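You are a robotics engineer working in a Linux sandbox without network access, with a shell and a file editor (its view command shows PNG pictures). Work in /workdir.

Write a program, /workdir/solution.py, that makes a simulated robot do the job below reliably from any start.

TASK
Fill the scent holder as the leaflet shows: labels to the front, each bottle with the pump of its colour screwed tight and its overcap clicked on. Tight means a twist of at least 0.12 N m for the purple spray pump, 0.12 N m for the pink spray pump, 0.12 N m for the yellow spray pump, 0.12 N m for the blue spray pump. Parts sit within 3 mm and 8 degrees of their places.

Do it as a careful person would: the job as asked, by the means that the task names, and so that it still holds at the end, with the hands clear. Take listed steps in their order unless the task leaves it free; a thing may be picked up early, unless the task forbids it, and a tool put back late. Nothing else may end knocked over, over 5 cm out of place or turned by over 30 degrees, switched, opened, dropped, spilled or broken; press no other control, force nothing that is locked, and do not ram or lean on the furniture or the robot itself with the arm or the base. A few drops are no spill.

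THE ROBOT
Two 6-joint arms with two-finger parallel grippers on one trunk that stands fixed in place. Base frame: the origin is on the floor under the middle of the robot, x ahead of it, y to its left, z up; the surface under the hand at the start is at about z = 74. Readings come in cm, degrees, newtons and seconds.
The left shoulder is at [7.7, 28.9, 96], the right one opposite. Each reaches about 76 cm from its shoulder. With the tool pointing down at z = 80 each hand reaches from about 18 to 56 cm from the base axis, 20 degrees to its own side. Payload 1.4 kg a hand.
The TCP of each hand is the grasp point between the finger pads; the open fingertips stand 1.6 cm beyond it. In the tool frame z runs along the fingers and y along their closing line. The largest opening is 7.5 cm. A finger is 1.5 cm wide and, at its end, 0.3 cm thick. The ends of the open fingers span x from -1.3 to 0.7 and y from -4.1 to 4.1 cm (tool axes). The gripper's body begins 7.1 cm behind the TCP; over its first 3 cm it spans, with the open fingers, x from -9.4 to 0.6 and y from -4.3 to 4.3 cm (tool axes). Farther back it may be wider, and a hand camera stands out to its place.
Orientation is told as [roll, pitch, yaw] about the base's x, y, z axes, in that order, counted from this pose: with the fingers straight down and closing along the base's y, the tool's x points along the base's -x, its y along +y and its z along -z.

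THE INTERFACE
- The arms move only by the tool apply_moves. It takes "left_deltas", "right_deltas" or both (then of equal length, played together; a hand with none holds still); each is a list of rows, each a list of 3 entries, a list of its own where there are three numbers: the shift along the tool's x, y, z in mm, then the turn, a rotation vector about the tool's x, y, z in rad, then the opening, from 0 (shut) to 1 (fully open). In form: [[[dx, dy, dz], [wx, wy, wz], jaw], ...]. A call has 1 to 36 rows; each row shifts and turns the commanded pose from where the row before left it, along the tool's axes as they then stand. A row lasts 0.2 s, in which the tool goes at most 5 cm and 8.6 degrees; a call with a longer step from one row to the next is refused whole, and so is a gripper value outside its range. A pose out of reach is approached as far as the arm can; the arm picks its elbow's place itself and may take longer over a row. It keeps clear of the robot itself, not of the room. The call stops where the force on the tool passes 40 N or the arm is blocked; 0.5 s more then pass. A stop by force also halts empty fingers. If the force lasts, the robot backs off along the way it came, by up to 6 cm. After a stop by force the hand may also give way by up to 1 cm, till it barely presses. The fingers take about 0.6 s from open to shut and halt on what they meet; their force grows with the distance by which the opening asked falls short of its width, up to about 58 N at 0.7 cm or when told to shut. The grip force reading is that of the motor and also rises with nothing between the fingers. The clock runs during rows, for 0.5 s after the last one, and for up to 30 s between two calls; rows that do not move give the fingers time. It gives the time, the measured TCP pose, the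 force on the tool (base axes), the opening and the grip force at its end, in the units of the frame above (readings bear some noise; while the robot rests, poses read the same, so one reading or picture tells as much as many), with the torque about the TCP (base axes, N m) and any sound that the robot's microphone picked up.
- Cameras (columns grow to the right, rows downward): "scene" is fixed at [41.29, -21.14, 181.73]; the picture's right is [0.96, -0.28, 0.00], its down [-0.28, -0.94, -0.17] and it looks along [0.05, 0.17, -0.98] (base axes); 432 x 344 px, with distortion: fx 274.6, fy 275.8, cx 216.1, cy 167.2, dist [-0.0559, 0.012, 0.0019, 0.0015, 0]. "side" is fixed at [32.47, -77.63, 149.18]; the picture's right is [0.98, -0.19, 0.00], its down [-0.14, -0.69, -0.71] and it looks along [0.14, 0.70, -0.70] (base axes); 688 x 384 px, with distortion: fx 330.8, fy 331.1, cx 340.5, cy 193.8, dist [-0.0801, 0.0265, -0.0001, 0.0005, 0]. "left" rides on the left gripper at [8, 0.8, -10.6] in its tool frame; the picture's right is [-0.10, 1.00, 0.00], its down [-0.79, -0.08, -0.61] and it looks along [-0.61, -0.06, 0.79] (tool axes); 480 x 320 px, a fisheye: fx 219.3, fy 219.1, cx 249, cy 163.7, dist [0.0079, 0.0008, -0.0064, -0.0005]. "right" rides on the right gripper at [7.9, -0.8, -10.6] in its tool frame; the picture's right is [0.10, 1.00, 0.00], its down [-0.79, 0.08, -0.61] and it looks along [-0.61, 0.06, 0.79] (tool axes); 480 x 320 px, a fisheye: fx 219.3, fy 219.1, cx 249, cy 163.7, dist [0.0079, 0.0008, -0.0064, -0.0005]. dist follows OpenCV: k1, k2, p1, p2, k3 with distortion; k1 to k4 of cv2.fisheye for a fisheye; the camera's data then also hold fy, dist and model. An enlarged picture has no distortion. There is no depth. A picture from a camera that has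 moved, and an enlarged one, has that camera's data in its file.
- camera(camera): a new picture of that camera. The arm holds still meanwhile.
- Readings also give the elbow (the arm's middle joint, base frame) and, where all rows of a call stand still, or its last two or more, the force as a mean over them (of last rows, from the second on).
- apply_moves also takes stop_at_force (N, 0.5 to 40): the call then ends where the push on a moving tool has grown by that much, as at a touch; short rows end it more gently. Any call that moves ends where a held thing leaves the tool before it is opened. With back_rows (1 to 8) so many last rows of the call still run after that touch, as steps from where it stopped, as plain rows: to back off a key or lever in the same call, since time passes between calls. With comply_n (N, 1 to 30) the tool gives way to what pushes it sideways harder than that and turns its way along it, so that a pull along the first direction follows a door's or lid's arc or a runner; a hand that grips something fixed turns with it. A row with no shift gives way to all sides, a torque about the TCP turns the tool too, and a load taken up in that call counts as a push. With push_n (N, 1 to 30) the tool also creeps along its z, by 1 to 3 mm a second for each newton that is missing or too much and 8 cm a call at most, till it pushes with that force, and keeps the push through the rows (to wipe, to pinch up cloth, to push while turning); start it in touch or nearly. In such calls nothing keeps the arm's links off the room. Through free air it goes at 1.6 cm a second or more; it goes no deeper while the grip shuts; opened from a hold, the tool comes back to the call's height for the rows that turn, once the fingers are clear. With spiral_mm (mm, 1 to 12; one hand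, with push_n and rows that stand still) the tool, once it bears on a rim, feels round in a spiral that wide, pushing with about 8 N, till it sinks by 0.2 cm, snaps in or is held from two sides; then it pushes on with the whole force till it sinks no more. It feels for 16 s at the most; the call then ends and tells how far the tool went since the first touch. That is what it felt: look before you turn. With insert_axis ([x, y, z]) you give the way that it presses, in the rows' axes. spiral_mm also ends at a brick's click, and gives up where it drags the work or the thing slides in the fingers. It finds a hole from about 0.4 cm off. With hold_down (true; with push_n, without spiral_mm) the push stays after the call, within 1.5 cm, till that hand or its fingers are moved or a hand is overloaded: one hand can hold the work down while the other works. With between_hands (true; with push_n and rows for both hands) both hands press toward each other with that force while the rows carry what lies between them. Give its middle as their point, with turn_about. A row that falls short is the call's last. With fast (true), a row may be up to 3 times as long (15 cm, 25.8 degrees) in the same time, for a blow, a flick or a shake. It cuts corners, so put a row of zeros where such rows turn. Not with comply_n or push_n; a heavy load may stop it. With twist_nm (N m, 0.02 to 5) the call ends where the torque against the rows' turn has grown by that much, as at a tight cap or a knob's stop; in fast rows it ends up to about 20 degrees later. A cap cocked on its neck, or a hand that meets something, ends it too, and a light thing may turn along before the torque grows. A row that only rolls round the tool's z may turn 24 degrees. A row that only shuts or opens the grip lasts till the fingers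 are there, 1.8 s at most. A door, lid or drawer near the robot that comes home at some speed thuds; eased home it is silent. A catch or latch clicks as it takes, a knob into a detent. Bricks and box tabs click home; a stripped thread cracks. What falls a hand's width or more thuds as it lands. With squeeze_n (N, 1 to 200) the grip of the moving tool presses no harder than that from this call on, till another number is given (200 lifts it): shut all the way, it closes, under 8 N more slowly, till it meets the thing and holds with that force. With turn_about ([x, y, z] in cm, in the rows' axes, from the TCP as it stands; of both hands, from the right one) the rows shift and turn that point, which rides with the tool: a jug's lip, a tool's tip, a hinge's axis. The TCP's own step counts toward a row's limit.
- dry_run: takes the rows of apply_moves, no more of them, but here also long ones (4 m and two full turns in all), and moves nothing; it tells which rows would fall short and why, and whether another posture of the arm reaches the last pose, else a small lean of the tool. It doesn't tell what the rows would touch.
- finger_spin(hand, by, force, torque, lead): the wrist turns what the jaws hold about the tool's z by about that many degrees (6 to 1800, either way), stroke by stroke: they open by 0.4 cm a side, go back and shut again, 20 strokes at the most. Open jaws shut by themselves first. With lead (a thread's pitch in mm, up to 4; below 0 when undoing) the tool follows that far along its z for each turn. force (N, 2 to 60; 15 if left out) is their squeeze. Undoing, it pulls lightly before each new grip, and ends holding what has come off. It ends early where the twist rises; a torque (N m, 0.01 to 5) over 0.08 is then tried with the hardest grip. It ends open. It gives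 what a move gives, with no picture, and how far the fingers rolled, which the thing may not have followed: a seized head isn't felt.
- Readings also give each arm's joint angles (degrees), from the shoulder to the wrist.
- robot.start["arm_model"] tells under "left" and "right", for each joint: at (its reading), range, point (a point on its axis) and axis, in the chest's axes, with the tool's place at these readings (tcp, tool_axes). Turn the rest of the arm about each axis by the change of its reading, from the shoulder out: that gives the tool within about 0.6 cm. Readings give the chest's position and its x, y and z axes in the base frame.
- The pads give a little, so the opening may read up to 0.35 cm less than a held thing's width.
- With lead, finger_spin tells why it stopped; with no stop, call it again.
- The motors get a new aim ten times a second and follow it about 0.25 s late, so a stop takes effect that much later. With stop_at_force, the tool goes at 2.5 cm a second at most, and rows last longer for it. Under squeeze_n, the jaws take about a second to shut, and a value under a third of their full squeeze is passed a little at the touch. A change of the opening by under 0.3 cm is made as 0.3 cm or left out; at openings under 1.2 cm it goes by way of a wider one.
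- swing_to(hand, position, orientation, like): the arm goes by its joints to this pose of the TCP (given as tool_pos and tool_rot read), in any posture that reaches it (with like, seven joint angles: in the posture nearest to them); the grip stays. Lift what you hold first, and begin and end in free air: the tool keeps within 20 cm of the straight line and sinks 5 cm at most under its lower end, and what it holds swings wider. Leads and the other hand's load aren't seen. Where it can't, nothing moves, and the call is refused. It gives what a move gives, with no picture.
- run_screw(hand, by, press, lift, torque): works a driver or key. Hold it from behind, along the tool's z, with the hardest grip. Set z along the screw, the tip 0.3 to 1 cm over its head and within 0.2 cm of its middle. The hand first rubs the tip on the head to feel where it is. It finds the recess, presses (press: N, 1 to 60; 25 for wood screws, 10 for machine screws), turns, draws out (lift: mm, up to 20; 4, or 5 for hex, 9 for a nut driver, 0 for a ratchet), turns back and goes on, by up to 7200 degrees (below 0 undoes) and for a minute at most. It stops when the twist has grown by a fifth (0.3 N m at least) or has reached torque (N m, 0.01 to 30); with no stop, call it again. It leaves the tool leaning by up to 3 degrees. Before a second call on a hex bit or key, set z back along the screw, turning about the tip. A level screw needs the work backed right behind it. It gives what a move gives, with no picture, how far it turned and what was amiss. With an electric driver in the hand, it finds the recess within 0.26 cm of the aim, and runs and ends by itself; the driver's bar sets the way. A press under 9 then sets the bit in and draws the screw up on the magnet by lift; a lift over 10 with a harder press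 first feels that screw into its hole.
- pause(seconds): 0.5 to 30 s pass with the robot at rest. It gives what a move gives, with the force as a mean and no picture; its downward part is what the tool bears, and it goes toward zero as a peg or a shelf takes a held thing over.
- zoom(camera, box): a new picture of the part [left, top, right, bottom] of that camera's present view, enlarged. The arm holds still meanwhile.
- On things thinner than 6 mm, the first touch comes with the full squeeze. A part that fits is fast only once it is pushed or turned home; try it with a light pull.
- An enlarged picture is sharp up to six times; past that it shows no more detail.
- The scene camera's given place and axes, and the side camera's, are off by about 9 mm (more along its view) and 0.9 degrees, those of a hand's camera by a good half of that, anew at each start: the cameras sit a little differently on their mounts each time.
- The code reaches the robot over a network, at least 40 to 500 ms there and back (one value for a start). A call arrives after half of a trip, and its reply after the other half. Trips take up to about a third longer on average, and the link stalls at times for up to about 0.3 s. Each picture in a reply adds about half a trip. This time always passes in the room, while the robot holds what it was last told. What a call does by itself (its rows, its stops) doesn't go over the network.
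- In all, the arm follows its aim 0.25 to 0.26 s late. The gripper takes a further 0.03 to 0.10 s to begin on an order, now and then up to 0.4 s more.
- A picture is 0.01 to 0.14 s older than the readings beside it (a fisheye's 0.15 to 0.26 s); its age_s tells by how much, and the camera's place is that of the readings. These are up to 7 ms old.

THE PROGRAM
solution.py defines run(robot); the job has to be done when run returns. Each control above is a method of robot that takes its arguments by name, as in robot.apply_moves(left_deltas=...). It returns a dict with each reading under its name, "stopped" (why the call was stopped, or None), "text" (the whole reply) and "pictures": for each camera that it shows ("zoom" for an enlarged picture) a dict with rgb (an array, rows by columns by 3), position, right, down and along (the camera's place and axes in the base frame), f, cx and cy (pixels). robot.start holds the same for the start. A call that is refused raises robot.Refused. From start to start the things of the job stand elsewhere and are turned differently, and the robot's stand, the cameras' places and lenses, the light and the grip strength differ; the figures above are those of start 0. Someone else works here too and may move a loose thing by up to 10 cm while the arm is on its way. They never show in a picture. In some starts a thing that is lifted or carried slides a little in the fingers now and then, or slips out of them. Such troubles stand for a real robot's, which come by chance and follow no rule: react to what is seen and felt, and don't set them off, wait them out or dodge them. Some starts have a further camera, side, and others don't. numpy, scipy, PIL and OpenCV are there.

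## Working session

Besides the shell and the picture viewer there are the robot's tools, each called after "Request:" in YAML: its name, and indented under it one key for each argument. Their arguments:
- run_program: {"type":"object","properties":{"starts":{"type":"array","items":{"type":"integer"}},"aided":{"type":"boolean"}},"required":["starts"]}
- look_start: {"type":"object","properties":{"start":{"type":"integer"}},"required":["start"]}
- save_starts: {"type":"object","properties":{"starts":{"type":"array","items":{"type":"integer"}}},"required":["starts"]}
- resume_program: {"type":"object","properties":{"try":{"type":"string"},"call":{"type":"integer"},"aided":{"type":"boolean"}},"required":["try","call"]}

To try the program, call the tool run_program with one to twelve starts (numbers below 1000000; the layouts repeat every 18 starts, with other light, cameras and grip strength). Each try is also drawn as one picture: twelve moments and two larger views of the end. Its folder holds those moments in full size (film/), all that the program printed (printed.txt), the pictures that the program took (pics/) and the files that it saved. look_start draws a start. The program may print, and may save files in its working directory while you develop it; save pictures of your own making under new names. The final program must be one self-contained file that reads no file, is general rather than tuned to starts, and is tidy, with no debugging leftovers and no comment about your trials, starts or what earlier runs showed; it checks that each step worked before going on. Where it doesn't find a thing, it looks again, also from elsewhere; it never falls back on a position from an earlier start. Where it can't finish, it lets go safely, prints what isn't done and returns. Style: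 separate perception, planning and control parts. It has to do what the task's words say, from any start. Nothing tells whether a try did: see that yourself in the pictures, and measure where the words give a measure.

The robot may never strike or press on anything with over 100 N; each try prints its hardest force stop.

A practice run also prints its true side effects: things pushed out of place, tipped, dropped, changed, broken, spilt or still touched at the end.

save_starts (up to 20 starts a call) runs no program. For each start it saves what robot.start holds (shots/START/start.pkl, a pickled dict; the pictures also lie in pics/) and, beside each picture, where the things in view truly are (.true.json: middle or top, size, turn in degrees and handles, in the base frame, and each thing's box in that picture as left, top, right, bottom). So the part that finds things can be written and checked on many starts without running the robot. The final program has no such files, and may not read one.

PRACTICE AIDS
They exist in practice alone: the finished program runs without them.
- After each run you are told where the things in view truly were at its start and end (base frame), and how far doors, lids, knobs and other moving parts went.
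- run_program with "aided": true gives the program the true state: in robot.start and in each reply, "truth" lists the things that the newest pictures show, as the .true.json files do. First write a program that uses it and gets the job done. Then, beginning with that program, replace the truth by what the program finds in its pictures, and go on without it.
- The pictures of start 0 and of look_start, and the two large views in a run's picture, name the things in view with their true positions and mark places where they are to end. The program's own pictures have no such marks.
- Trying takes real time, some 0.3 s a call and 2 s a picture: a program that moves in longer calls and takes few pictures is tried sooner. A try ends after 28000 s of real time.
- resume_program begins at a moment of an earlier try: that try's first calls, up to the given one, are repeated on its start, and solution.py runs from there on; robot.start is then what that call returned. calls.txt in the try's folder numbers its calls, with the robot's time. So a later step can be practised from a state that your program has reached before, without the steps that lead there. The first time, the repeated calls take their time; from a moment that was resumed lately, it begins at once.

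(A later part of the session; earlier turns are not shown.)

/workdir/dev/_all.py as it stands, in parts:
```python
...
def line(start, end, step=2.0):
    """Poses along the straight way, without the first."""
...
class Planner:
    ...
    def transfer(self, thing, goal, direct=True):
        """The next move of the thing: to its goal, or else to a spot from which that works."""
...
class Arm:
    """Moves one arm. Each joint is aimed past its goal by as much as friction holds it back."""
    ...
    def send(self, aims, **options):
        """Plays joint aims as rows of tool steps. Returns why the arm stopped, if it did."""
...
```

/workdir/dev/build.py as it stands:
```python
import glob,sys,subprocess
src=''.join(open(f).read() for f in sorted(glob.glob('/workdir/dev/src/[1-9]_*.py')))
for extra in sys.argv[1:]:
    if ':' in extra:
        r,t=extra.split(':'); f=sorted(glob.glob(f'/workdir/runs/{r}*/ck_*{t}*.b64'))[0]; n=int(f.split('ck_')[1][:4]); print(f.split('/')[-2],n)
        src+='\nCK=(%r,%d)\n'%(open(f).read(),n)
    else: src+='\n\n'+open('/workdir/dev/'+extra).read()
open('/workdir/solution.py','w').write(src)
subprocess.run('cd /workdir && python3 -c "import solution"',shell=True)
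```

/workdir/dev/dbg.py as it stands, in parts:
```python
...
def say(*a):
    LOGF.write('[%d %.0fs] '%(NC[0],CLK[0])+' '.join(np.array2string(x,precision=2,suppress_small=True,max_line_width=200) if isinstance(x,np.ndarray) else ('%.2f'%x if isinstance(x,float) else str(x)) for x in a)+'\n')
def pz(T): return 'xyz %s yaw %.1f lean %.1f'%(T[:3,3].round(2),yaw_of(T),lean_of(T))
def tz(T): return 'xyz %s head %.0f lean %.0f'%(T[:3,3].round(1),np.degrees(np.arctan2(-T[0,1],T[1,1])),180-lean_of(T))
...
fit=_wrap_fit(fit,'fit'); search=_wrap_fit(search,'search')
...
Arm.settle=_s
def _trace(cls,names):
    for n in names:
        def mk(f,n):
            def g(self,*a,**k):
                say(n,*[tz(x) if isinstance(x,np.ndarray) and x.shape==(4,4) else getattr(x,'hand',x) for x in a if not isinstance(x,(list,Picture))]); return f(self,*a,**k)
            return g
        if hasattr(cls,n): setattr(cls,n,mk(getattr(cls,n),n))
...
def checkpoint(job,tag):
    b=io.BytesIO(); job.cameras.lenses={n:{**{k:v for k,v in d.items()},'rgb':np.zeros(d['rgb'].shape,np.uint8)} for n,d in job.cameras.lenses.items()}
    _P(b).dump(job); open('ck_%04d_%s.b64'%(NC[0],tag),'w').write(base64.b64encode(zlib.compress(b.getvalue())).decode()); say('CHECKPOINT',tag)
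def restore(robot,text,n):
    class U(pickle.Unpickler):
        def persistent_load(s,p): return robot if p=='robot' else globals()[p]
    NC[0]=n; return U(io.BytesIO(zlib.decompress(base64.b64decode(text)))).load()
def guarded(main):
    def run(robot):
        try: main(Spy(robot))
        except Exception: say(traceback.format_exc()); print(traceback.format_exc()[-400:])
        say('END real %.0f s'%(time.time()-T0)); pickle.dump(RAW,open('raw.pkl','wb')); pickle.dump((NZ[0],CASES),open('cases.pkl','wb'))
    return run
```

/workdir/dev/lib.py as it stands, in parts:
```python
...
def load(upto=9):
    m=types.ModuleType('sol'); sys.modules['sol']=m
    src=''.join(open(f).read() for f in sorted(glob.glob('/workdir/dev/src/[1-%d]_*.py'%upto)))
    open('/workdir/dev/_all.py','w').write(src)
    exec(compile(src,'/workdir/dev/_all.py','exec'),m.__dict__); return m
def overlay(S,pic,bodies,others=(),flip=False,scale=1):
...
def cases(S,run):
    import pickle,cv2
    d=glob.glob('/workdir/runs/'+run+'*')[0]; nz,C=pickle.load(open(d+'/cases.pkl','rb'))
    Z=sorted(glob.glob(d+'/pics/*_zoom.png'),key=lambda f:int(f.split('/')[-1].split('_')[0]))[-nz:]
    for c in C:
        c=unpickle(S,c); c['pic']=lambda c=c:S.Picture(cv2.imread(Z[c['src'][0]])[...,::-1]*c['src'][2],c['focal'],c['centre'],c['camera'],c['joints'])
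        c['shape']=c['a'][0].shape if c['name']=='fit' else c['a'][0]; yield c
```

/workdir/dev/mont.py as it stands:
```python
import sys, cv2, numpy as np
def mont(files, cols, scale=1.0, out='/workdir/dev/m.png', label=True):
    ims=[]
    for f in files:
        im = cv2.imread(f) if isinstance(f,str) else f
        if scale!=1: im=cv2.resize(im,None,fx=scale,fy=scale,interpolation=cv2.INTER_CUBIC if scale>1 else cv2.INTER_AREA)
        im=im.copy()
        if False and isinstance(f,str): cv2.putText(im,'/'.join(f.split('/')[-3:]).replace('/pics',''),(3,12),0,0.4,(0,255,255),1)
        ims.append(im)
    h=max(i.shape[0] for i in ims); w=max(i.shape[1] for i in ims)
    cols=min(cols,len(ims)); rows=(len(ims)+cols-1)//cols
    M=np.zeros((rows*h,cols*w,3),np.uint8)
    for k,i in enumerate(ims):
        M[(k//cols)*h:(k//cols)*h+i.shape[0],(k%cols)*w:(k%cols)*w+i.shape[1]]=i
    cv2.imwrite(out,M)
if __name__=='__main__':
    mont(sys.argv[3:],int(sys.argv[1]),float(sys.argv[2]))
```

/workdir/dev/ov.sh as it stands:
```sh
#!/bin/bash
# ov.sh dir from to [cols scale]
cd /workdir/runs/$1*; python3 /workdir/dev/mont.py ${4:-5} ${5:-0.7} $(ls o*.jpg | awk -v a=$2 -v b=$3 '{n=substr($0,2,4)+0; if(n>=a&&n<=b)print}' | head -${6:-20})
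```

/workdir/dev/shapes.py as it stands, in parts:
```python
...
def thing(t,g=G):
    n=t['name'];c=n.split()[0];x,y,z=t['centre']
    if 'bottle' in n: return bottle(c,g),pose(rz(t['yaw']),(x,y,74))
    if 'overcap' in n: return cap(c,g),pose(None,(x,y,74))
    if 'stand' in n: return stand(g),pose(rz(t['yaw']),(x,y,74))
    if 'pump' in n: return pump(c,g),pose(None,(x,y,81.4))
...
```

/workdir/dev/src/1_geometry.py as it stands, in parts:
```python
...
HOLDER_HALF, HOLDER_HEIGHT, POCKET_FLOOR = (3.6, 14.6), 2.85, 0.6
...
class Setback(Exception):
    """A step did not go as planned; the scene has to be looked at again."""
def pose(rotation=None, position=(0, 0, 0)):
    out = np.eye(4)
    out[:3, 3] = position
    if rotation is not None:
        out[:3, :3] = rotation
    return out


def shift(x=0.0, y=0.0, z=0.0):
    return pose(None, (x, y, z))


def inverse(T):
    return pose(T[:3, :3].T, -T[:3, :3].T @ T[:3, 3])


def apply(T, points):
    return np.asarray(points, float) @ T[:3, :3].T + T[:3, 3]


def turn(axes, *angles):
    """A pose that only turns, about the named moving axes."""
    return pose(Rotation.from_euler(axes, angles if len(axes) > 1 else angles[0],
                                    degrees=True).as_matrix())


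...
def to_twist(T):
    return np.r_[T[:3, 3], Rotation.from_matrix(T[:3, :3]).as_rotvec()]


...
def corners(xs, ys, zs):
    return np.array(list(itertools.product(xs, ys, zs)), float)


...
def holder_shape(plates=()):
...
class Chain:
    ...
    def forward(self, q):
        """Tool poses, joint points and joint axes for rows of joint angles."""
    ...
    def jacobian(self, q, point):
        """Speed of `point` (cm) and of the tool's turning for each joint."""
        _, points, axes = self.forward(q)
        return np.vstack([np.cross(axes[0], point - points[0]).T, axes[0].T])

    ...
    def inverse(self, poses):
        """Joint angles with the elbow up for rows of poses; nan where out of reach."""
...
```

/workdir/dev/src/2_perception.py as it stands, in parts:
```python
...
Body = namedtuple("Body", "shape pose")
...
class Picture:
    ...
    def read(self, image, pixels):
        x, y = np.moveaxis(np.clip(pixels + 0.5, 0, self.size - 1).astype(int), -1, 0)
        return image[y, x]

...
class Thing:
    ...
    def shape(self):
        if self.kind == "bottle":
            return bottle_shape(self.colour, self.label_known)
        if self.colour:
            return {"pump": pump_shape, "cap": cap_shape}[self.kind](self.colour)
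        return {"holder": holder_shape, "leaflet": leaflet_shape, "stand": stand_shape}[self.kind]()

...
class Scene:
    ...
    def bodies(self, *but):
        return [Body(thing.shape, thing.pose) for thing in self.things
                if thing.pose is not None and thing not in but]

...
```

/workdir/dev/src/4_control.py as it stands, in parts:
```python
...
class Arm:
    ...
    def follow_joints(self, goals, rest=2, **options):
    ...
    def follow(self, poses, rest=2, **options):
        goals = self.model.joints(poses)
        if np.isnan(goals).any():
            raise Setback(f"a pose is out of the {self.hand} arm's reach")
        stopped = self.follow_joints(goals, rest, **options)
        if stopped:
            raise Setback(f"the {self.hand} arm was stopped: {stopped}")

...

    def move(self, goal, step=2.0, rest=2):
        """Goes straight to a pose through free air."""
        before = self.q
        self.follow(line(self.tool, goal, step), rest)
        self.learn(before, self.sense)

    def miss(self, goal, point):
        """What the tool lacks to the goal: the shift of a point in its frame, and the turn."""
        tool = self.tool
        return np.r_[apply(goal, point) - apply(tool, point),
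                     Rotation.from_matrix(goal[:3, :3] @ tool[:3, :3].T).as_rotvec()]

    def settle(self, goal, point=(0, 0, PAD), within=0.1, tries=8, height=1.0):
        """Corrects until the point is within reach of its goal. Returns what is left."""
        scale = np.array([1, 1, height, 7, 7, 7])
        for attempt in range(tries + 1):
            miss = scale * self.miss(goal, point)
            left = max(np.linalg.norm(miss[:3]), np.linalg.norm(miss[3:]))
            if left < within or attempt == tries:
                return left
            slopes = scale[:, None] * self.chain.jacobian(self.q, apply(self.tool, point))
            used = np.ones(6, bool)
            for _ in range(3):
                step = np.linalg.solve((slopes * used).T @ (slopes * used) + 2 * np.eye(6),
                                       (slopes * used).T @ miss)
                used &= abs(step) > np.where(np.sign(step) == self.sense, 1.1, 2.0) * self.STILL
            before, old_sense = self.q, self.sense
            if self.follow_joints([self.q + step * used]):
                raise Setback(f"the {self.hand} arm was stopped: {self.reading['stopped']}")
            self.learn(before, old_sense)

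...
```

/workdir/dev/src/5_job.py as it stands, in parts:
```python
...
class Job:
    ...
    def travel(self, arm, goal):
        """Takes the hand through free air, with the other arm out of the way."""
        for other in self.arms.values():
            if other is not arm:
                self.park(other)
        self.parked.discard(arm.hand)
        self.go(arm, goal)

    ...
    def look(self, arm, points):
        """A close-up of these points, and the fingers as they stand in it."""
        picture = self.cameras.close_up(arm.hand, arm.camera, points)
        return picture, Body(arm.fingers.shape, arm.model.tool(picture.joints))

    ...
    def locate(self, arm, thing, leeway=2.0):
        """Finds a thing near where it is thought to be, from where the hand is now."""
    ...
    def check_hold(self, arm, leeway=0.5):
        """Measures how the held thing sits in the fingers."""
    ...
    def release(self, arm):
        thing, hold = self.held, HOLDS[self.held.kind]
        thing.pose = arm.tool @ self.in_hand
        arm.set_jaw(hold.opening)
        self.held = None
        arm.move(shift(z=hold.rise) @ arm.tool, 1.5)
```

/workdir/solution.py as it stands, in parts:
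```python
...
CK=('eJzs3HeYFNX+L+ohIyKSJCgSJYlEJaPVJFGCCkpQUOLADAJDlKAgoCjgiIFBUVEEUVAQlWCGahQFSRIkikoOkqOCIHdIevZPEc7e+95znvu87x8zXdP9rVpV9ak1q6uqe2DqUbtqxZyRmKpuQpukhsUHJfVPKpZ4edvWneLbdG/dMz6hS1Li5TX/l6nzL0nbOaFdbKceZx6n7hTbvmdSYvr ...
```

```bash
cd /workdir/runs/013*; cut -c1-170 log.txt
```

```text
[92 0s] go left xyz [48.2  9.6 86.1] head -0 lean 30
[93 173s] hover q [ 27.38  31.97  90.9   31.31 102.71  25.4 ] slack [ 0.43  0.94 -0.01 -1.1   0.91  0.68] F [0.6 1.3 1.7] [ 0.04  0.08 -0.08]
[94 174s] p q [ 27.38  31.99  90.91  31.32 102.71  25.4 ] slack [ 0.42  0.93 -0.02 -1.11  0.92  0.68] F [1.  0.7 1.1] [ 0.01  0.08 -0.09]
[95 175s] p q [ 27.39  32.    90.92  31.32 102.7   25.4 ] slack [ 0.41  0.91 -0.03 -1.1   0.92  0.68] F [-0.4  1.1  0.3] [ 0.    0.08 -0.06]
[96 176s] p q [ 27.37  32.03  90.94  31.32 102.71  25.4 ] slack [ 0.43  0.88 -0.05 -1.11  0.92  0.68] F [ 1.  -0.1  1. ] [ 0.    0.12 -0.05]
[97 177s] p q [ 27.39  32.05  90.95  31.32 102.7   25.4 ] slack [ 0.42  0.86 -0.06 -1.11  0.92  0.68] F [0.9 0.6 0.6] [ 0.    0.13 -0.08]
[97 177s] band [0.27 1.38 0.78 0.8  0.75 0.73] bias [ 0.16 -0.44 -0.79 -0.31  0.16 -0.05]
[98 178s] step 3 3.0 q [ 27.41  32.04  90.99  31.97 102.79  25.3 ] slack [ 0.39  0.87 -0.1   1.24  0.83  0.77] F [0.  1.4 0.3] [-0.06 -0.08 -0.09]
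[99 179s] p q [ 27.43  32.08  90.98  32.09 102.79  25.3 ] slack [ 0.37  0.84 -0.09  1.12  0.83  0.77] F [-0.4  1.6  1.1] [-0.06 -0.02 -0.11]
[100 180s] p q [ 27.44  32.09  90.99  32.1  102.79  25.3 ] slack [ 0.36  0.83 -0.1   1.11  0.84  0.77] F [0.5 0.5 0.5] [-0.07 -0.03 -0.09]
[101 184s] p3 q [ 27.47  32.11  91.1   32.09 102.81  25.4 ] slack [ 0.33  0.81 -0.2   1.12  0.81  0.68] F [-0.7  0.1  0.2] [-0.05 -0.06 -0.1 ]
[102 185s] step 3 0.5 q [ 27.48  32.1   91.1   32.3  102.81  25.4 ] slack [ 0.32  0.81 -0.21  1.41  0.82  0.68] F [0.6 0.  1. ] [-0.02 -0.02 -0.05]
[103 186s] p q [ 27.49  32.1   91.1   32.8  102.8   25.4 ] slack [ 0.31  0.81 -0.21  0.91  0.82  0.68] F [-0.8  1.  -0.8] [-0.06 -0.03 -0.1 ]
[104 187s] p q [ 27.49  32.12  91.11  32.8  102.8   25.4 ] slack [ 0.31  0.79 -0.22  0.91  0.82  0.68] F [-1.3  1.5 -0.6] [-0.05 -0.03 -0.1 ]
[105 190s] p3 q [ 27.49  32.2   91.1   32.8  102.8   25.4 ] slack [ 0.31  0.71 -0.2   0.92  0.82  0.68] F [-1.   0.9 -0.4] [-0.05 -0.05 -0.05]
[106 191s] step 3 0.5 q [ 27.49  32.21  91.09  33.38 102.8   25.4 ] slack [ 0.31  0.7  -0.2   0.83  0.82  0.67] F [-1.3  0.5  0.1] [-0.06 -0.05 -0.07]
[107 192s] p q [ 27.51  32.27  91.09  33.51 102.8   25.4 ] slack [ 0.3   0.64 -0.2   0.7   0.83  0.68] F [-2.4  1.3  0.1] [-0.07 -0.06 -0.09]
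[108 194s] p q [ 27.51  32.28  91.09  33.5  102.8   25.4 ] slack [ 0.3   0.63 -0.2   0.71  0.83  0.68] F [-2.8  1.6  0.7] [-0.07 -0.04 -0.05]
[109 197s] p3 q [ 27.52  32.3   91.11  33.51 102.79  25.4 ] slack [ 0.29  0.61 -0.22  0.7   0.83  0.68] F [-2.2  0.5  0.5] [-0.05 -0.04 -0.08]
[110 198s] step 3 -1.0 q [ 27.51  32.31  91.11  33.5  102.8   25.4 ] slack [ 0.29  0.61 -0.21 -0.29  0.83  0.67] F [-2.1  2.  -0.7] [-0.01 -0.02 -0.04]
[111 199s] p q [ 27.51  32.32  91.11  33.5  102.8   25.4 ] slack [ 0.29  0.6  -0.22 -0.29  0.83  0.67] F [-2.4  2.4 -0.2] [-0.01 -0.01 -0.07]
[112 200s] p q [ 27.52  32.35  91.1   33.48 102.79  25.4 ] slack [ 0.28  0.56 -0.21 -0.26  0.84  0.67] F [-2.5  1.8  0.1] [ 0.    0.   -0.06]
[113 204s] p3 q [ 27.52  32.4   91.08  33.48 102.79  25.4 ] slack [ 0.28  0.52 -0.18 -0.27  0.83  0.67] F [-3.1  1.9 -0.5] [-0.04 -0.01 -0.08]
[114 205s] step 3 -1.0 q [ 27.57  32.41  91.07  33.47 102.81  25.4 ] slack [ 0.24  0.5  -0.18 -1.26  0.81  0.68] F [-2.1  1.8  0.6] [ 0.07  0.09 -0.05]
[115 206s] p q [ 27.56  32.41  91.06  33.46 102.81  25.4 ] slack [ 0.24  0.5  -0.17 -1.25  0.81  0.68] F [-3.4  2.3  0.4] [-0.01  0.11 -0.07]
[116 207s] p q [ 27.57  32.42  91.1   33.39 102.81  25.4 ] slack [ 0.23  0.5  -0.2  -1.18  0.81  0.68] F [-2.2  1.8  0.2] [ 0.05  0.11 -0.06]
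[117 210s] p3 q [ 27.57  32.46  91.05  33.42 102.81  25.4 ] slack [ 0.23  0.45 -0.16 -1.2   0.81  0.68] F [-2.9  2.2  0.6] [ 0.03  0.08 -0.05]
[118 211s] step 3 -1.0 q [ 27.57  32.43  91.05  32.93 102.81  25.4 ] slack [ 0.24  0.48 -0.16 -1.72  0.81  0.68] F [-2.3  1.5  0.3] [ 0.01  0.15 -0.12]
[119 212s] p q [ 27.59  32.48  91.03  32.64 102.8   25.4 ] slack [ 0.21  0.43 -0.14 -1.43  0.82  0.68] F [-2.1  1.6  0.1] [ 0.    0.08 -0.02]
[120 214s] p q [ 27.59  32.49  91.03  32.63 102.8   25.4 ] slack [ 0.21  0.42 -0.14 -1.42  0.82  0.68] F [-1.9  1.1  0.2] [-0.02  0.05 -0.03]
[121 217s] p3 q [ 27.6   32.51  91.03  32.62 102.8   25.4 ] slack [ 0.2   0.4  -0.14 -1.41  0.82  0.68] F [-1.6  2.   0.5] [ 0.05  0.1  -0.09]
[122 218s] step 3 -0.5 q [ 27.58  32.52  91.02  32.61 102.81  25.4 ] slack [ 0.22  0.39 -0.13 -1.9   0.82  0.68] F [-3.7  3.   0.3] [ 0.03  0.1  -0.06]
[123 219s] p q [ 27.58  32.52  91.02  32.61 102.81  25.4 ] slack [ 0.22  0.39 -0.13 -1.9   0.82  0.68] F [-3.4  1.4 -1.2] [ 0.03  0.13 -0.02]
[124 220s] p q [ 27.58  32.53  91.02  32.6  102.81  25.5 ] slack [ 0.22  0.38 -0.13 -1.89  0.82  0.58] F [-4.1  1.9  0.1] [ 0.03  0.1  -0.04]
[125 224s] p3 q [ 27.61  32.58  90.98  32.59 102.9   25.5 ] slack [ 0.19  0.33 -0.08 -1.88  0.73  0.57] F [-2.6  1.5 -1.4] [-0.02  0.1  -0.02]
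[126 225s] step 4 3.0 q [ 27.64  32.57  91.    32.21 104.99  25.5 ] slack [ 0.16  0.34 -0.11 -1.5   1.64  0.57] F [-1.1  1.6  0.6] [ 0.01  0.14 -0.08]
[127 226s] p q [ 27.63  32.58  91.    32.11 105.39  25.5 ] slack [ 0.18  0.33 -0.11 -1.4   1.23  0.57] F [-1.   0.   0.7] [-0.01  0.14 -0.06]
[128 227s] p q [ 27.62  32.59  91.    32.11 105.39  25.6 ] slack [ 0.18  0.33 -0.11 -1.4   1.23  0.47] F [-1.8  0.8 -0.2] [ 0.    0.08 -0.07]
[129 231s] p3 q [ 27.62  32.61  91.01  32.11 105.39  25.6 ] slack [ 0.18  0.3  -0.12 -1.4   1.23  0.47] F [-0.7  0.9 -0.2] [ 0.04  0.12 -0.13]
[130 231s] step 4 0.5 q [ 27.6   32.61  91.    32.1  105.6   25.6 ] slack [ 0.2   0.3  -0.11 -1.38  1.52  0.48] F [-1.1  1.5  0.4] [ 0.03  0.12 -0.07]
[131 232s] p q [ 27.67  32.62  91.01  32.1  105.91  25.6 ] slack [ 0.14  0.29 -0.12 -1.39  1.21  0.48] F [-1.8  1.5 -0.5] [ 0.04  0.09 -0.08]
[132 234s] p q [ 27.68  32.63  91.01  32.09 105.91  25.6 ] slack [ 0.13  0.28 -0.11 -1.38  1.22  0.48] F [-2.4  1.7 -0.7] [ 0.01  0.06 -0.09]
[133 237s] p3 q [ 27.68  32.66  91.01  32.03 105.91  25.59] slack [ 0.13  0.25 -0.12 -1.32  1.21  0.48] F [-1.7  1.   0.1] [ 0.02  0.11 -0.09]
[134 238s] step 4 -3.0 q [ 27.71  32.68  91.01  32.12 105.    25.6 ] slack [ 0.09  0.23 -0.12 -1.4  -0.87  0.48] F [-2.4  2.7 -0.4] [ 0.12 -0.01 -0.03]
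[135 239s] p q [ 27.71  32.72  90.98  32.08 104.79  25.6 ] slack [ 0.09  0.19 -0.09 -1.37 -0.67  0.47] F [-2.3  1.7 -0.2] [ 0.08  0.05 -0.04]
[136 240s] p q [ 27.69  32.72  90.98  32.08 104.7   25.6 ] slack [ 0.12  0.2  -0.09 -1.37 -0.58  0.47] F [-2.5  1.4  0.7] [ 0.09  0.04 -0.02]
[137 244s] p3 q [ 27.7   32.73  90.98  32.07 104.7   25.6 ] slack [ 0.1   0.18 -0.09 -1.36 -0.57  0.47] F [-1.7  1.9 -1. ] [ 0.09  0.07 -0.02]
[138 245s] step 4 -0.5 q [ 27.7   32.73  90.99  31.98 104.4   25.6 ] slack [ 0.1   0.18 -0.1  -1.26 -0.77  0.47] F [-1.3  0.4  0.2] [ 0.13  0.09 -0.01]
[139 246s] p q [ 27.71  32.74  90.99  31.97 104.39  25.6 ] slack [ 0.09  0.17 -0.1  -1.26 -0.77  0.47] F [-1.   0.7 -1. ] [0.1  0.05 0.  ]
[140 247s] p q [ 27.72  32.76  90.99  31.96 104.39  25.61] slack [ 0.09  0.16 -0.09 -1.25 -0.77  0.47] F [0.2 0.  0.5] [0.13 0.06 0.  ]
[141 251s] p3 q [ 27.75  32.77  91.03  31.89 104.41  25.6 ] slack [ 0.05  0.15 -0.14 -1.18 -0.79  0.48] F [-0.6  0.7 -0.2] [0.12 0.07 0.  ]
[142 251s] step 1 -3.0 q [ 27.73  32.58  91.06  31.87 104.09  25.6 ] slack [ 0.08 -2.67 -0.16 -1.16 -0.47  0.47] F [ 4.6 -2.3 -2.1] [ 0.09  0.02 -0.02]
[143 252s] p q [ 27.72  32.39  91.1   31.8  103.99  25.6 ] slack [ 0.09 -2.48 -0.2  -1.09 -0.37  0.47] F [ 4.6 -1.6 -2.7] [0.1  0.03 0.03]
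[144 254s] p q [ 27.72  32.38  91.09  31.8  104.    25.6 ] slack [ 0.09 -2.47 -0.2  -1.09 -0.37  0.47] F [ 3.6 -2.  -2.1] [ 0.09  0.05 -0.01]
[145 257s] p3 q [ 27.75  32.32  91.1   31.79 104.02  25.6 ] slack [ 0.05 -2.41 -0.21 -1.08 -0.39  0.48] F [ 3.8 -1.6 -2.2] [ 0.07  0.04 -0.01]
[146 258s] step 1 -0.3 q [ 27.72  32.29  91.11  31.81 103.99  25.6 ] slack [ 0.09 -2.68 -0.22 -1.1  -0.37  0.48] F [ 4.  -0.4 -2.8] [ 0.13 -0.02  0.  ]
[147 259s] p q [ 27.72  32.29  91.1   31.81 103.99  25.6 ] slack [ 0.08 -2.67 -0.21 -1.1  -0.37  0.47] F [ 3.1 -1.2 -3.1] [0.07 0.03 0.03]
[148 260s] p q [ 27.72  32.27  91.09  31.81 103.99  25.6 ] slack [ 0.08 -2.66 -0.2  -1.1  -0.37  0.48] F [ 3.1 -1.3 -3.2] [0.11 0.06 0.  ]
[149 264s] p3 q [ 27.79  32.23  91.04  31.82 104.    25.6 ] slack [ 0.01 -2.62 -0.15 -1.11 -0.38  0.48] F [ 2.9 -1.6 -2.9] [ 0.08 -0.02  0.  ]
[150 265s] step 1 3.0 q [ 27.7   32.3   90.99  31.69 103.9   25.6 ] slack [ 0.1   0.32 -0.1  -0.98 -0.28  0.47] F [ 2.2 -0.8  0.7] [0.12 0.05 0.  ]
[151 266s] p q [ 27.8   32.32  91.03  31.51 104.    25.6 ] slack [ 0.01  0.29 -0.14 -0.8  -0.38  0.48] F [-0.7  1.6 -0.3] [ 0.08  0.02 -0.01]
[152 267s] p q [ 27.8   32.37  91.    31.51 104.    25.6 ] slack [-0.    0.25 -0.11 -0.8  -0.38  0.48] F [-1.8  1.6 -0.5] [0.07 0.01 0.01]
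[153 271s] p3 q [ 27.81  32.38  91.01  31.52 104.    25.6 ] slack [-0.01  0.23 -0.12 -0.8  -0.37  0.48] F [-1.3  0.8  0.9] [ 0.04  0.01 -0.02]
[154 271s] step 1 0.3 q [ 27.8   32.39  91.01  31.52 104.    25.6 ] slack [ 0.    0.52 -0.12 -0.81 -0.38  0.48] F [-0.4  1.2  0.5] [ 0.03  0.03 -0.04]
[155 272s] p q [ 27.8   32.43  91.01  31.5  104.    25.6 ] slack [-0.    0.49 -0.12 -0.79 -0.37  0.47] F [-0.1  0.3 -0.6] [0.04 0.04 0.04]
[156 274s] p q [ 27.81  32.41  91.07  31.47 104.    25.6 ] slack [-0.01  0.51 -0.18 -0.76 -0.37  0.47] F [-1.2  0.8 -0.5] [ 0.08  0.04 -0.01]
[157 277s] p3 q [ 27.82  32.43  91.09  31.48 103.99  25.6 ] slack [-0.01  0.49 -0.19 -0.76 -0.37  0.47] F [-0.2  0.7  0.7] [ 0.09  0.02 -0.01]
[157 277s] END real 160 s
```

```bash
cd /workdir/dev; python3 - <<'E'
p='src/4_control.py'; s=open(p).read()
s=s.replace("if self.follow_joints([self.q + step * used]):","if self.follow_joints([self.q + step * used], rest=4):")
s=s.replace("def move(self, goal, step=2.0, rest=2):","def move(self, goal, step=2.0, rest=4):")
open(p,'w').write(s)
p='src/5_job.py'; s=open(p).read()
s+='''
    def sight_pocket(self, arm, thing):
        """The bottle's goal as the hand's camera sees the holder from here."""
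        holder, goal = self.scene.holder, self.scene.goal(thing)
        thing.pose = arm.tool @ self.in_hand
        picture, fingers = self.look(arm, apply(goal, corners((-9, 9), (-4, 4), (0, 3))))
        others = [*self.scene.bodies(holder), fingers]
        found = fit(picture, Body(holder_shape(tuple(self.scene.order)), holder.pose),
                    (0.6, 0.6, 0.5, 0.7, 0.7, 1.5), others, 0.7, shift(*goal[:3, 3]))
        if found.score < 0.4:
            raise Setback("the holder is not where it was")
        return found.pose @ inverse(holder.pose) @ goal

    def seat(self, arm, thing):
        """Lowers the held bottle into its pocket."""
        depth = HOLDER_HEIGHT - POCKET_FLOOR
        goal = self.scene.goal(thing)
        self.travel(arm, shift(z=depth + 4) @ goal @ inverse(self.in_hand))
        arm.move(shift(z=depth + 2) @ goal @ inverse(self.in_hand))
        self.check_hold(arm)
        goal = self.sight_pocket(arm, thing)
        foot = self.in_hand[:3, 3]
        for height, within in ((depth + 1.3, 0.2), (depth + 0.4, 0.08)):
            arm.settle(shift(z=height) @ goal @ inverse(self.in_hand), foot, within, height=0.4)
        for height in (depth - 0.8, 0.3, -0.6):
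            arm.follow(line(arm.tool, shift(z=height) @ goal @ inverse(self.in_hand), 0.4), rest=4)
            say(height, arm.miss(goal @ inverse(self.in_hand), foot), arm.force)
'''
open(p,'w').write(s)
E
cat > x3.py <<'E'
@guarded
def run(robot):
    job=restore(robot,*CK); sc=job.scene; arm=job.arms['left']
    b=job.held; job.seat(arm,b); job.check_hold(arm); job.release(arm); job.locate(arm,b,0.6); say(pz(b.pose),pz(sc.goal(b))); b.done=True
    checkpoint(job,'one')
    for c in ('pink','yellow'):
        b=sc.bottles[c]; plan=job.planner.transfer(b,sc.goal(b)); arm=job.arms[plan.hand]; say(b,plan.hand,plan.final,tz(plan.grasp),pz(plan.goal))
E
python3 build.py dbg.py x3.py 012:held
```

```text
012_start7 92
```

Request:
resume_program:
  try: "012_start7"
  call: 92

```text
start 7: the program ran to its end; ended at 190 s after 13 calls; force stops 0; side effects: none; picture: runs/014_start7/film.png
truly, at the start (base frame, cm): purple scent bottle middle [62.0, 29.2, 78.9], turned -67.0 degrees; pink scent bottle middle [33.8, 14.1, 78.9], turned 148.0 degrees; yellow scent bottle middle [51.4, 29.1, 78.9], turned -20.0 degrees; blue scent bottle middle [51.7, 21.2, 78.9], turned 110.0 degrees; purple spray pump middle [52.8, -36.0, 80.0], turned -97.0 degrees; purple overcap middle [33.9, -17.8, 75.5], turned -65.0 degrees; pink spray pump middle [54.1, -24.9, 80.0], turned -97.0 degrees; pink overcap middle [38.9, -35.9, 75.5], turned -63.0 degrees; yellow spray pump middle [52.1, -41.6, 80.0], turned -97.0 degrees; yellow overcap middle [38.3, -23.9, 75.5], turned -83.0 degrees; blue spray pump middle [53.4, -30.5, 80.0], turned -97.0 degrees; blue overcap middle [43.4, -41.7, 75.5], turned -103.0 degrees; pump stand middle [53.1, -33.3,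 77.7], turned -97.0 degrees
truly, at the end (base frame, cm): purple scent bottle middle [48.1, 9.8, 79.7], turned -90.0 degrees; pink scent bottle middle [33.8, 14.1, 78.9], turned 148.0 degrees; yellow scent bottle middle [51.4, 29.1, 78.9], turned -20.0 degrees; blue scent bottle middle [51.7, 21.2, 78.9], turned 110.0 degrees; purple spray pump middle [52.8, -36.0, 80.0], turned -97.0 degrees; purple overcap middle [33.9, -17.8, 75.5], turned -65.0 degrees; pink spray pump middle [54.1, -24.9, 80.0], turned -97.0 degrees; pink overcap middle [38.9, -35.9, 75.5], turned -63.0 degrees; yellow spray pump middle [52.1, -41.6, 80.0], turned -97.0 degrees; yellow overcap middle [38.3, -23.9, 75.5], turned -83.0 degrees; blue spray pump middle [53.4, -30.5, 80.0], turned -97.0 degrees; blue overcap middle [43.4, -41.7, 75.5], turned -103.0 degrees; leaflet middle [79.2, -9.4, 87.3], turned -73.0 degrees; pump stand middle [53.1, -33.3, 77.7], turned -97.0 degrees
583, in run
    b=job.held; job.seat(arm,b); job.check_hold(arm); job.release(arm); job.locate(arm,b,0.6); say(pz(b.pose),pz(sc.goal(b))); b.done=True
                                                                        ~~~~~~~~~~^^^^^^^^^^^
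  File "solution.py", line 1414, in locate
    raise Setback(f"the {thing} is not where it was")
<run_path>.Setback: the purple bottle is not where it was
```

```bash
cd /workdir/runs/014*; cut -c1-170 log.txt; /workdir/dev/ov.sh 014 0 999 4 0.8
```

```text
[92 0s] seat left purple bottle
[92 0s] go left xyz [48.2  9.6 87.3] head -0 lean 30
[95 174s]     fit purple 0.83 xyz [48.78  9.64 78.11] yaw -89.9 lean 0.3
[96 174s]     fit wood 0.99 xyz [48.47 -1.23 73.84] yaw -0.3 lean 0.4
[97 177s]     settle [-0.21 -0.11 -0.11] -> [ 0.06  0.06 -0.07] 0.09 in 1
[98 178s]     settle [ 0.06  0.06 -0.97] -> [ 0.04 -0.   -0.08] 0.05 in 1
[99 180s] 1.45 [-0.15  0.13 -1.79  0.    0.    0.  ] [ 0.9 -0.2  3.7]
[100 183s] 0.30 [-0.34 -0.03 -1.7   0.    0.01 -0.  ] [-0.2 -1.1  8.3]
[101 185s] -0.60 [-0.56  0.24 -1.61  0.01  0.02 -0.  ] [-2.6  1.7 14.7]
[102 185s]     fit purple 0.92 xyz [48.83  9.29 76.09] yaw -90.5 lean 1.5
[102 185s] release left
[105 189s]     search purple 0.47 xyz [48.49  9.59 76.25] yaw -90.7 lean 1.4
[105 189s] Traceback (most recent call last):
  File "solution.py", line 1574, in run
    try: main(Spy(robot))
         ~~~~^^^^^^^^^^^^
  File "solution.py", line 1583, in run
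    b=job.held; job.seat(arm,b); job.check_hold(arm); job.release(arm); job.locate(arm,b,0.6); say(pz(b.pose),pz(sc.goal(b))); b.done=True
                                                                        ~~~~~~~~~~^^^^^^^^^^^
  File "solution.py", line 1414, in locate
    raise Setback(f"the {thing} is not where it was")
<run_path>.Setback: the purple bottle is not where it was

[105 189s] END real 25 s
```

View /workdir/dev/m.png

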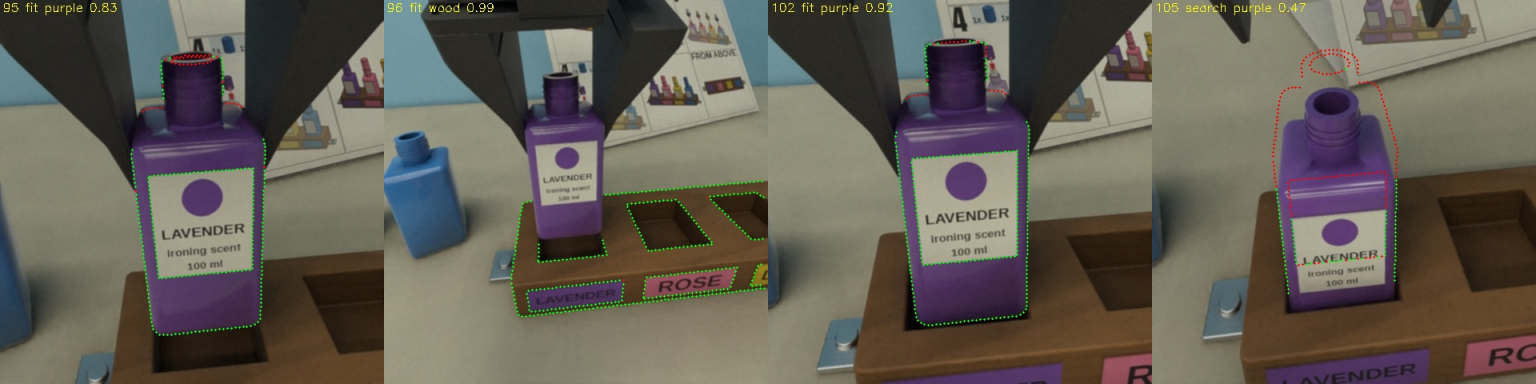

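```bash
cd /workdir/dev; python3 - <<'E'
from lib import *
import numpy as np, cv2
np.set_printoptions(precision=2,suppress=True)
S=load()
C=list(cases(S,'014'))
H=C[1]['r'].pose; hs=C[1]['shape']; ims=[]
for c in (C[0],C[2]):
    pic=c['pic'](); B=S.Body(c['shape'],c['r'].pose); oth=[B,*c['a'][2]]
    f=S.fit(pic,S.Body(hs,H),(1,1,1,1,1,1),oth,0.8,S.shift(48.5,9.6,76))
    print(c['n'],f.score,S.to_twist(S.inverse(S.shift(48.5,9.6,76))@f.pose@S.inverse(H)@S.shift(48.5,9.6,76)),'bottle in holder',(S.inverse(f.pose)@B.pose)[:3,3],np.degrees(S.to_twist(S.inverse(f.pose)@B.pose@S.turn('Z',90))[3:]))
    ims.append(cv2.resize(overlay(S,pic,[B,S.Body(hs,f.pose)],oth,True).copy(),None,fx=1.6,fy=1.6))
c=C[1]; pic=c['pic'](); B=[b for b in c['a'][2] if b.shape[0].paint=='purple'][0]
f=S.fit(pic,B,(.5,.5,.5,2,2,2),[c['a'][2][-1]],0.5); print(f.score,(S.inverse(H)@f.pose)[:3,3],(S.inverse(H)@B.pose)[:3,3])
cv2.imwrite('m.png',np.hstack(ims))
E
```

```text
95 1.0 [ 0.05  0.   -0.02  0.   -0.   -0.  ] bottle in holder [ 0.17 10.87  4.26] [-0.09 -0.64  0.38]
102 0.9934908913529438 [-0.06 -0.1  -0.1  -0.    0.   -0.  ] bottle in holder [ 0.35 10.62  2.33] [-0.34  0.95 -0.11]
0.8502410389262544 [ 0.2  10.87  4.24] [ 0.18 10.92  4.26]
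```

View /workdir/dev/m.png

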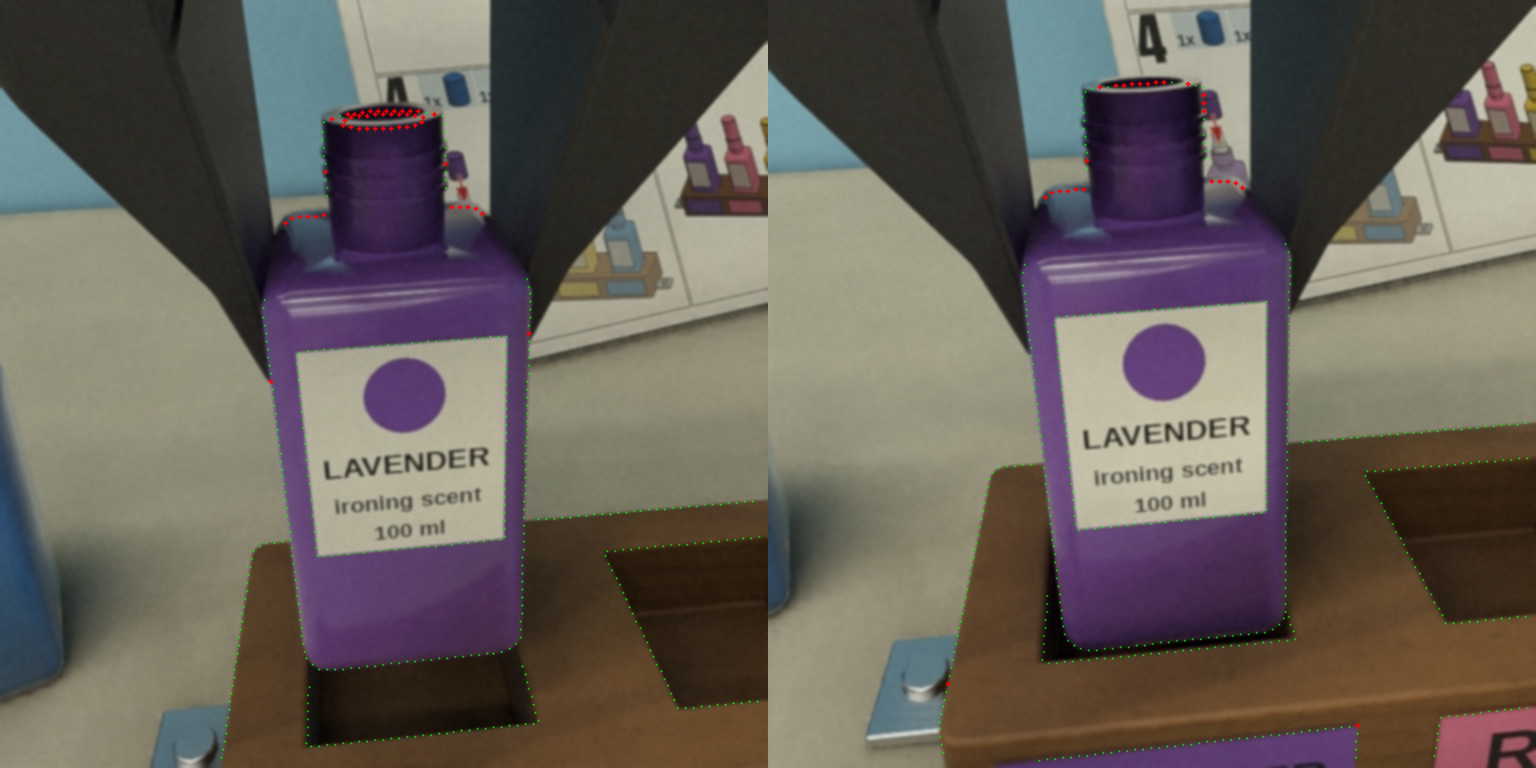

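```bash
cd /workdir/dev; python3 - <<'E'
s=open('dbg.py').read()
s=s.replace("def _trace(cls,names):","""STATES=[]
_send=Arm.send
def _sd(self,aims,**k):
    r=_send(self,aims,**k); STATES.append((NC[0],self.hand,self.q,self.aim.copy(),self.aim_known,self.force,np.array(self.reading[self.hand+'_ft_torque']),self.chain.jacobian(self.q,self.chain.forward(self.q)[0][0,:3,3]))); return r
Arm.send=_sd
def _trace(cls,names):""")
s=s.replace("pickle.dump(RAW,open('raw.pkl','wb'));","pickle.dump(RAW,open('raw.pkl','wb')); pickle.dump(STATES,open('states.pkl','wb'));")
open('dbg.py','w').write(s)
E
cat > x3.py <<'E'
@guarded
def run(robot):
    job=restore(robot,*CK); sc=job.scene; arm=job.arms['left']
    rng=np.random.default_rng(0); q0=arm.q.copy()
    T=shift(-6,0,8)@arm.tool; arm.move(T); q0=arm.q.copy()
    for i in range(40):
        arm.send([q0+rng.uniform(-1,1,6)*np.radians([1,3,3,2.5,2.5,2.5])]*4)
E
python3 build.py dbg.py x3.py 012:held
```

```text
012_start7 92
```

Request:
resume_program:
  try: "012_start7"
  call: 92

```text
start 7: the program ran to its end; ended at 228 s after 41 calls; force stops 0; side effects: scent purple is still touched; picture: runs/015_start7/film.png
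truly, at the start (base frame, cm): purple scent bottle middle [62.0, 29.2, 78.9], turned -67.0 degrees; pink scent bottle middle [33.8, 14.1, 78.9], turned 148.0 degrees; yellow scent bottle middle [51.4, 29.1, 78.9], turned -20.0 degrees; blue scent bottle middle [51.7, 21.2, 78.9], turned 110.0 degrees; purple spray pump middle [52.8, -36.0, 80.0], turned -97.0 degrees; purple overcap middle [33.9, -17.8, 75.5], turned -65.0 degrees; pink spray pump middle [54.1, -24.9, 80.0], turned -97.0 degrees; pink overcap middle [38.9, -35.9, 75.5], turned -63.0 degrees; yellow spray pump middle [52.1, -41.6, 80.0], turned -97.0 degrees; yellow overcap middle [38.3, -23.9, 75.5], turned -83.0 degrees; blue spray pump middle [53.4, -30.5, 80.0], turned -97.0 degrees; blue overcap middle [43.4, -41.7, 75.5], turned -103.0 degrees; pump stand middle [53.1, -33.3, 77.7], turned -97.0 degrees
truly, at the end (base frame, cm): purple scent bottle middle [55.4, 29.4, 93.8], turned -66.0 degrees; pink scent bottle middle [33.8, 14.1, 78.9], turned 148.0 degrees; yellow scent bottle middle [51.4, 29.1, 78.9], turned -20.0 degrees; blue scent bottle middle [51.7, 21.2, 78.9], turned 110.0 degrees; purple spray pump middle [52.8, -36.0, 80.0], turned -97.0 degrees; purple overcap middle [33.9, -17.8, 75.5], turned -65.0 degrees; pink spray pump middle [54.1, -24.9, 80.0], turned -97.0 degrees; pink overcap middle [38.9, -35.9, 75.5], turned -63.0 degrees; yellow spray pump middle [52.1, -41.6, 80.0], turned -97.0 degrees; yellow overcap middle [38.3, -23.9, 75.5], turned -83.0 degrees; blue spray pump middle [53.4, -30.5, 80.0], turned -97.0 degrees; blue overcap middle [43.4, -41.7, 75.5], turned -103.0 degrees; pump stand middle [53.1, -33.3, 77.7], turned -97.0 degrees
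```

```bash
cd /workdir/dev; python3 - <<'E'
import pickle,glob,numpy as np
np.set_printoptions(precision=2,suppress=True,linewidth=160)
St=pickle.load(open(glob.glob('/workdir/runs/015*/states.pkl')[0],'rb'))
X=np.array([s[3]-s[2] for s in St]); Y=np.array([-(s[7][:3].T@s[5]/100+s[7][3:].T@s[6]) for s in St])
for j in range(6):
    A=np.c_[X[:,j],np.ones(len(X))]; c=np.linalg.lstsq(A,Y[:,j],rcond=None)[0]; print(j,c,'res',(A@c-Y[:,j]).std().round(3),'slack range',np.degrees([X[:,j].min(),X[:,j].max()]))
A=np.c_[X,np.ones(len(X))]; print(np.linalg.lstsq(A,Y,rcond=None)[0].T)
E
```

```text
0 [23.41  0.  ] res 0.312 slack range [-0.62  0.7 ]
1 [ 4.59 -0.49] res 0.999 slack range [-2.78  1.02]
2 [67.33  0.47] res 0.989 slack range [-2.46  1.09]
3 [6.23 0.18] res 1.197 slack range [-1.69  1.01]
4 [-0.5   0.01] res 0.109 slack range [-0.88  1.14]
5 [ 6.58 -0.01] res 0.099 slack range [-1.22  1.1 ]
[[ 23.95   4.34  -4.5   -1.02   3.23   1.68   0.01]
 [-23.94  -0.62  49.19   1.58  17.46  -1.25  -0.14]
 [-35.27 -36.81  65.98   9.53  28.26  -8.22  -0.07]
 [-24.84 -39.49  43.2   11.76  20.06  -8.83   0.02]
 [ -8.26  -1.63   0.33   0.4    1.99  -1.95  -0.01]
 [  3.84   3.34  -3.24  -1.99  -1.31   5.74   0.  ]]
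```

```bash
cd /workdir/dev; python3 - <<'E'
import pickle,glob,numpy as np
np.set_printoptions(precision=2,suppress=True,linewidth=160)
St=pickle.load(open(glob.glob('/workdir/runs/015*/states.pkl')[0],'rb'))
for s in St[:22]: print(np.degrees(s[3]-s[2]),s[5],s[6],-(s[7][:3].T@s[5]/100+s[7][3:].T@s[6]))
print(St[3][7])
E
```

```text
[ 0.31 -1.89  0.33  0.55  0.83  0.54] [ 6.4 -0.2  0.5] [-0.02 -0.04 -0.05] [-0.11  0.33  1.6   1.57  0.06 -0.09]
[ 0.25 -1.42 -2.46 -0.91  0.88  0.96] [-2.   0.3 -2.9] [-0.01  0.11 -0.06] [ 0.08 -1.53 -1.49 -0.8   0.04  0.12]
[ 0.2   0.67  0.57  0.38  0.89 -0.99] [-1.2  0.5 -0.7] [-0.09 -0.11  0.06] [ 0.3  -0.23 -0.38 -0.22 -0.02 -0.07]
[ 0.54 -2.6   0.59 -1.3   1.14  1.1 ] [8.5 0.2 1.4] [-0.01  0.13 -0.08] [ 0.07  0.62  2.2   1.95 -0.01 -0.04]
[-0.25 -0.54 -1.1  -1.47  0.17  0.83] [-3.6  0.6 -2.3] [ 0.04  0.09 -0.08] [ 0.21 -1.21 -1.6  -1.11 -0.06  0.19]
[ 0.08 -0.58  0.41  0.63  0.24  0.85] [ 2.9  0.  -0.2] [ 0.01 -0.09 -0.05] [-0.03  0.06  0.71  0.77  0.   -0.02]
[ 0.24 -0.73 -0.88 -0.7  -0.46 -0.75] [-3.   0.3 -2.6] [-0.01  0.03  0.02] [ 0.15 -1.28 -1.5  -0.91 -0.    0.05]
[ 0.13  0.65 -0.08 -0.7  -0.13 -0.69] [ 1.4 -1.2  0.1] [0.03 0.08 0.06] [-0.52  0.02  0.3   0.27  0.15 -0.1 ]
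[ 0.05 -2.35 -1.8   0.59 -0.55  0.61] [ 1.  -0.5 -3.8] [ 0.09 -0.06 -0.04] [-0.27 -1.7  -0.86  0.1   0.06  0.02]
[-0.48  0.59 -0.66 -0.88  1.   -1.01] [ 1.3 -0.8  0.4] [-0.13  0.08  0.02] [-0.37  0.16  0.37  0.26  0.24 -0.11]
[-0.15 -2.02 -1.98  0.72 -0.74 -0.74] [ 0.5 -0.1 -4.5] [ 0.02 -0.11  0.08] [ 0.03 -1.99 -1.17 -0.04  0.03 -0.1 ]
[-0.09 -1.84 -1.26 -0.58 -0.4   0.76] [-1.   0.2 -3.7] [ 0.08  0.03 -0.11] [-0.02 -1.81 -1.44 -0.53 -0.01  0.16]
[-0.34  0.92  0.01 -1.33  0.66  0.63] [0.6 1.1 2.1] [-0.05  0.1  -0.05] [ 0.51  0.93  0.7   0.18 -0.14  0.07]
[-0.02  1.02 -0.18  0.35  0.6   0.77] [ 0.5 -1.1  1.5] [-0.01  0.   -0.1 ] [-0.65  0.74  0.6   0.23  0.21  0.03]
[ 0.31 -1.74  0.24  0.28  0.24 -0.17] [ 8.2 -0.4  0.7] [-0.04 -0.02 -0.03] [-0.12  0.58  2.16  2.01  0.08 -0.15]
[-0.41 -0.23  0.13  0.34 -0.51 -0.46] [-1.1 -1.1 -1. ] [ 0.02 -0.13  0.07] [-0.48 -0.37 -0.42 -0.17  0.15 -0.1 ]
[ 0.25  0.51 -0.69 -0.16  1.01  0.58] [-4.4  2.2 -2.1] [-0.02  0.04 -0.1 ] [ 0.96 -1.12 -1.69 -1.23 -0.26  0.25]
[-0.43  0.57  0.16 -0.28 -0.39 -1.14] [-0.5  0.   1.4] [ 0.03 -0.02  0.07] [ 0.07  0.65  0.31 -0.04 -0.07 -0.05]
[ 0.22  0.11 -1.22 -1.3  -0.49  0.66] [-8.7  1.1 -3.3] [ 0.08  0.05 -0.02] [ 0.43 -1.87 -3.1  -2.31 -0.17  0.25]
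[-0.62 -0.89  0.66 -1.69  0.7  -1.22] [ 3.3 -0.6  0. ] [-0.07  0.04  0.05] [-0.24  0.05  0.73  0.75  0.15 -0.14]
[ 0.38 -1.99 -0.12 -0.89  1.12 -0.77] [8.1 0.  0.4] [-0.05  0.07 -0.01] [ 0.03  0.43  2.02  1.87  0.04 -0.13]
[-0.29 -2.45  0.08  1.01 -0.88  0.  ] [ 8.9 -1.  -0.3] [ 0.03 -0.12  0.01] [-0.42  0.33  2.21  2.23  0.12 -0.2 ]
[[ -0.58  -1.01 -22.11 -23.37   0.     1.65]
 [-49.78   0.05   1.09   1.16  16.63  -4.07]
 [ -0.   -47.75 -31.92  -6.74   1.7   -0.06]
 [  0.     0.05   0.05   0.05   0.9   -0.43]
 [  0.     1.     1.     1.    -0.04  -0.19]
 [ -1.     0.     0.     0.     0.43   0.88]]
```

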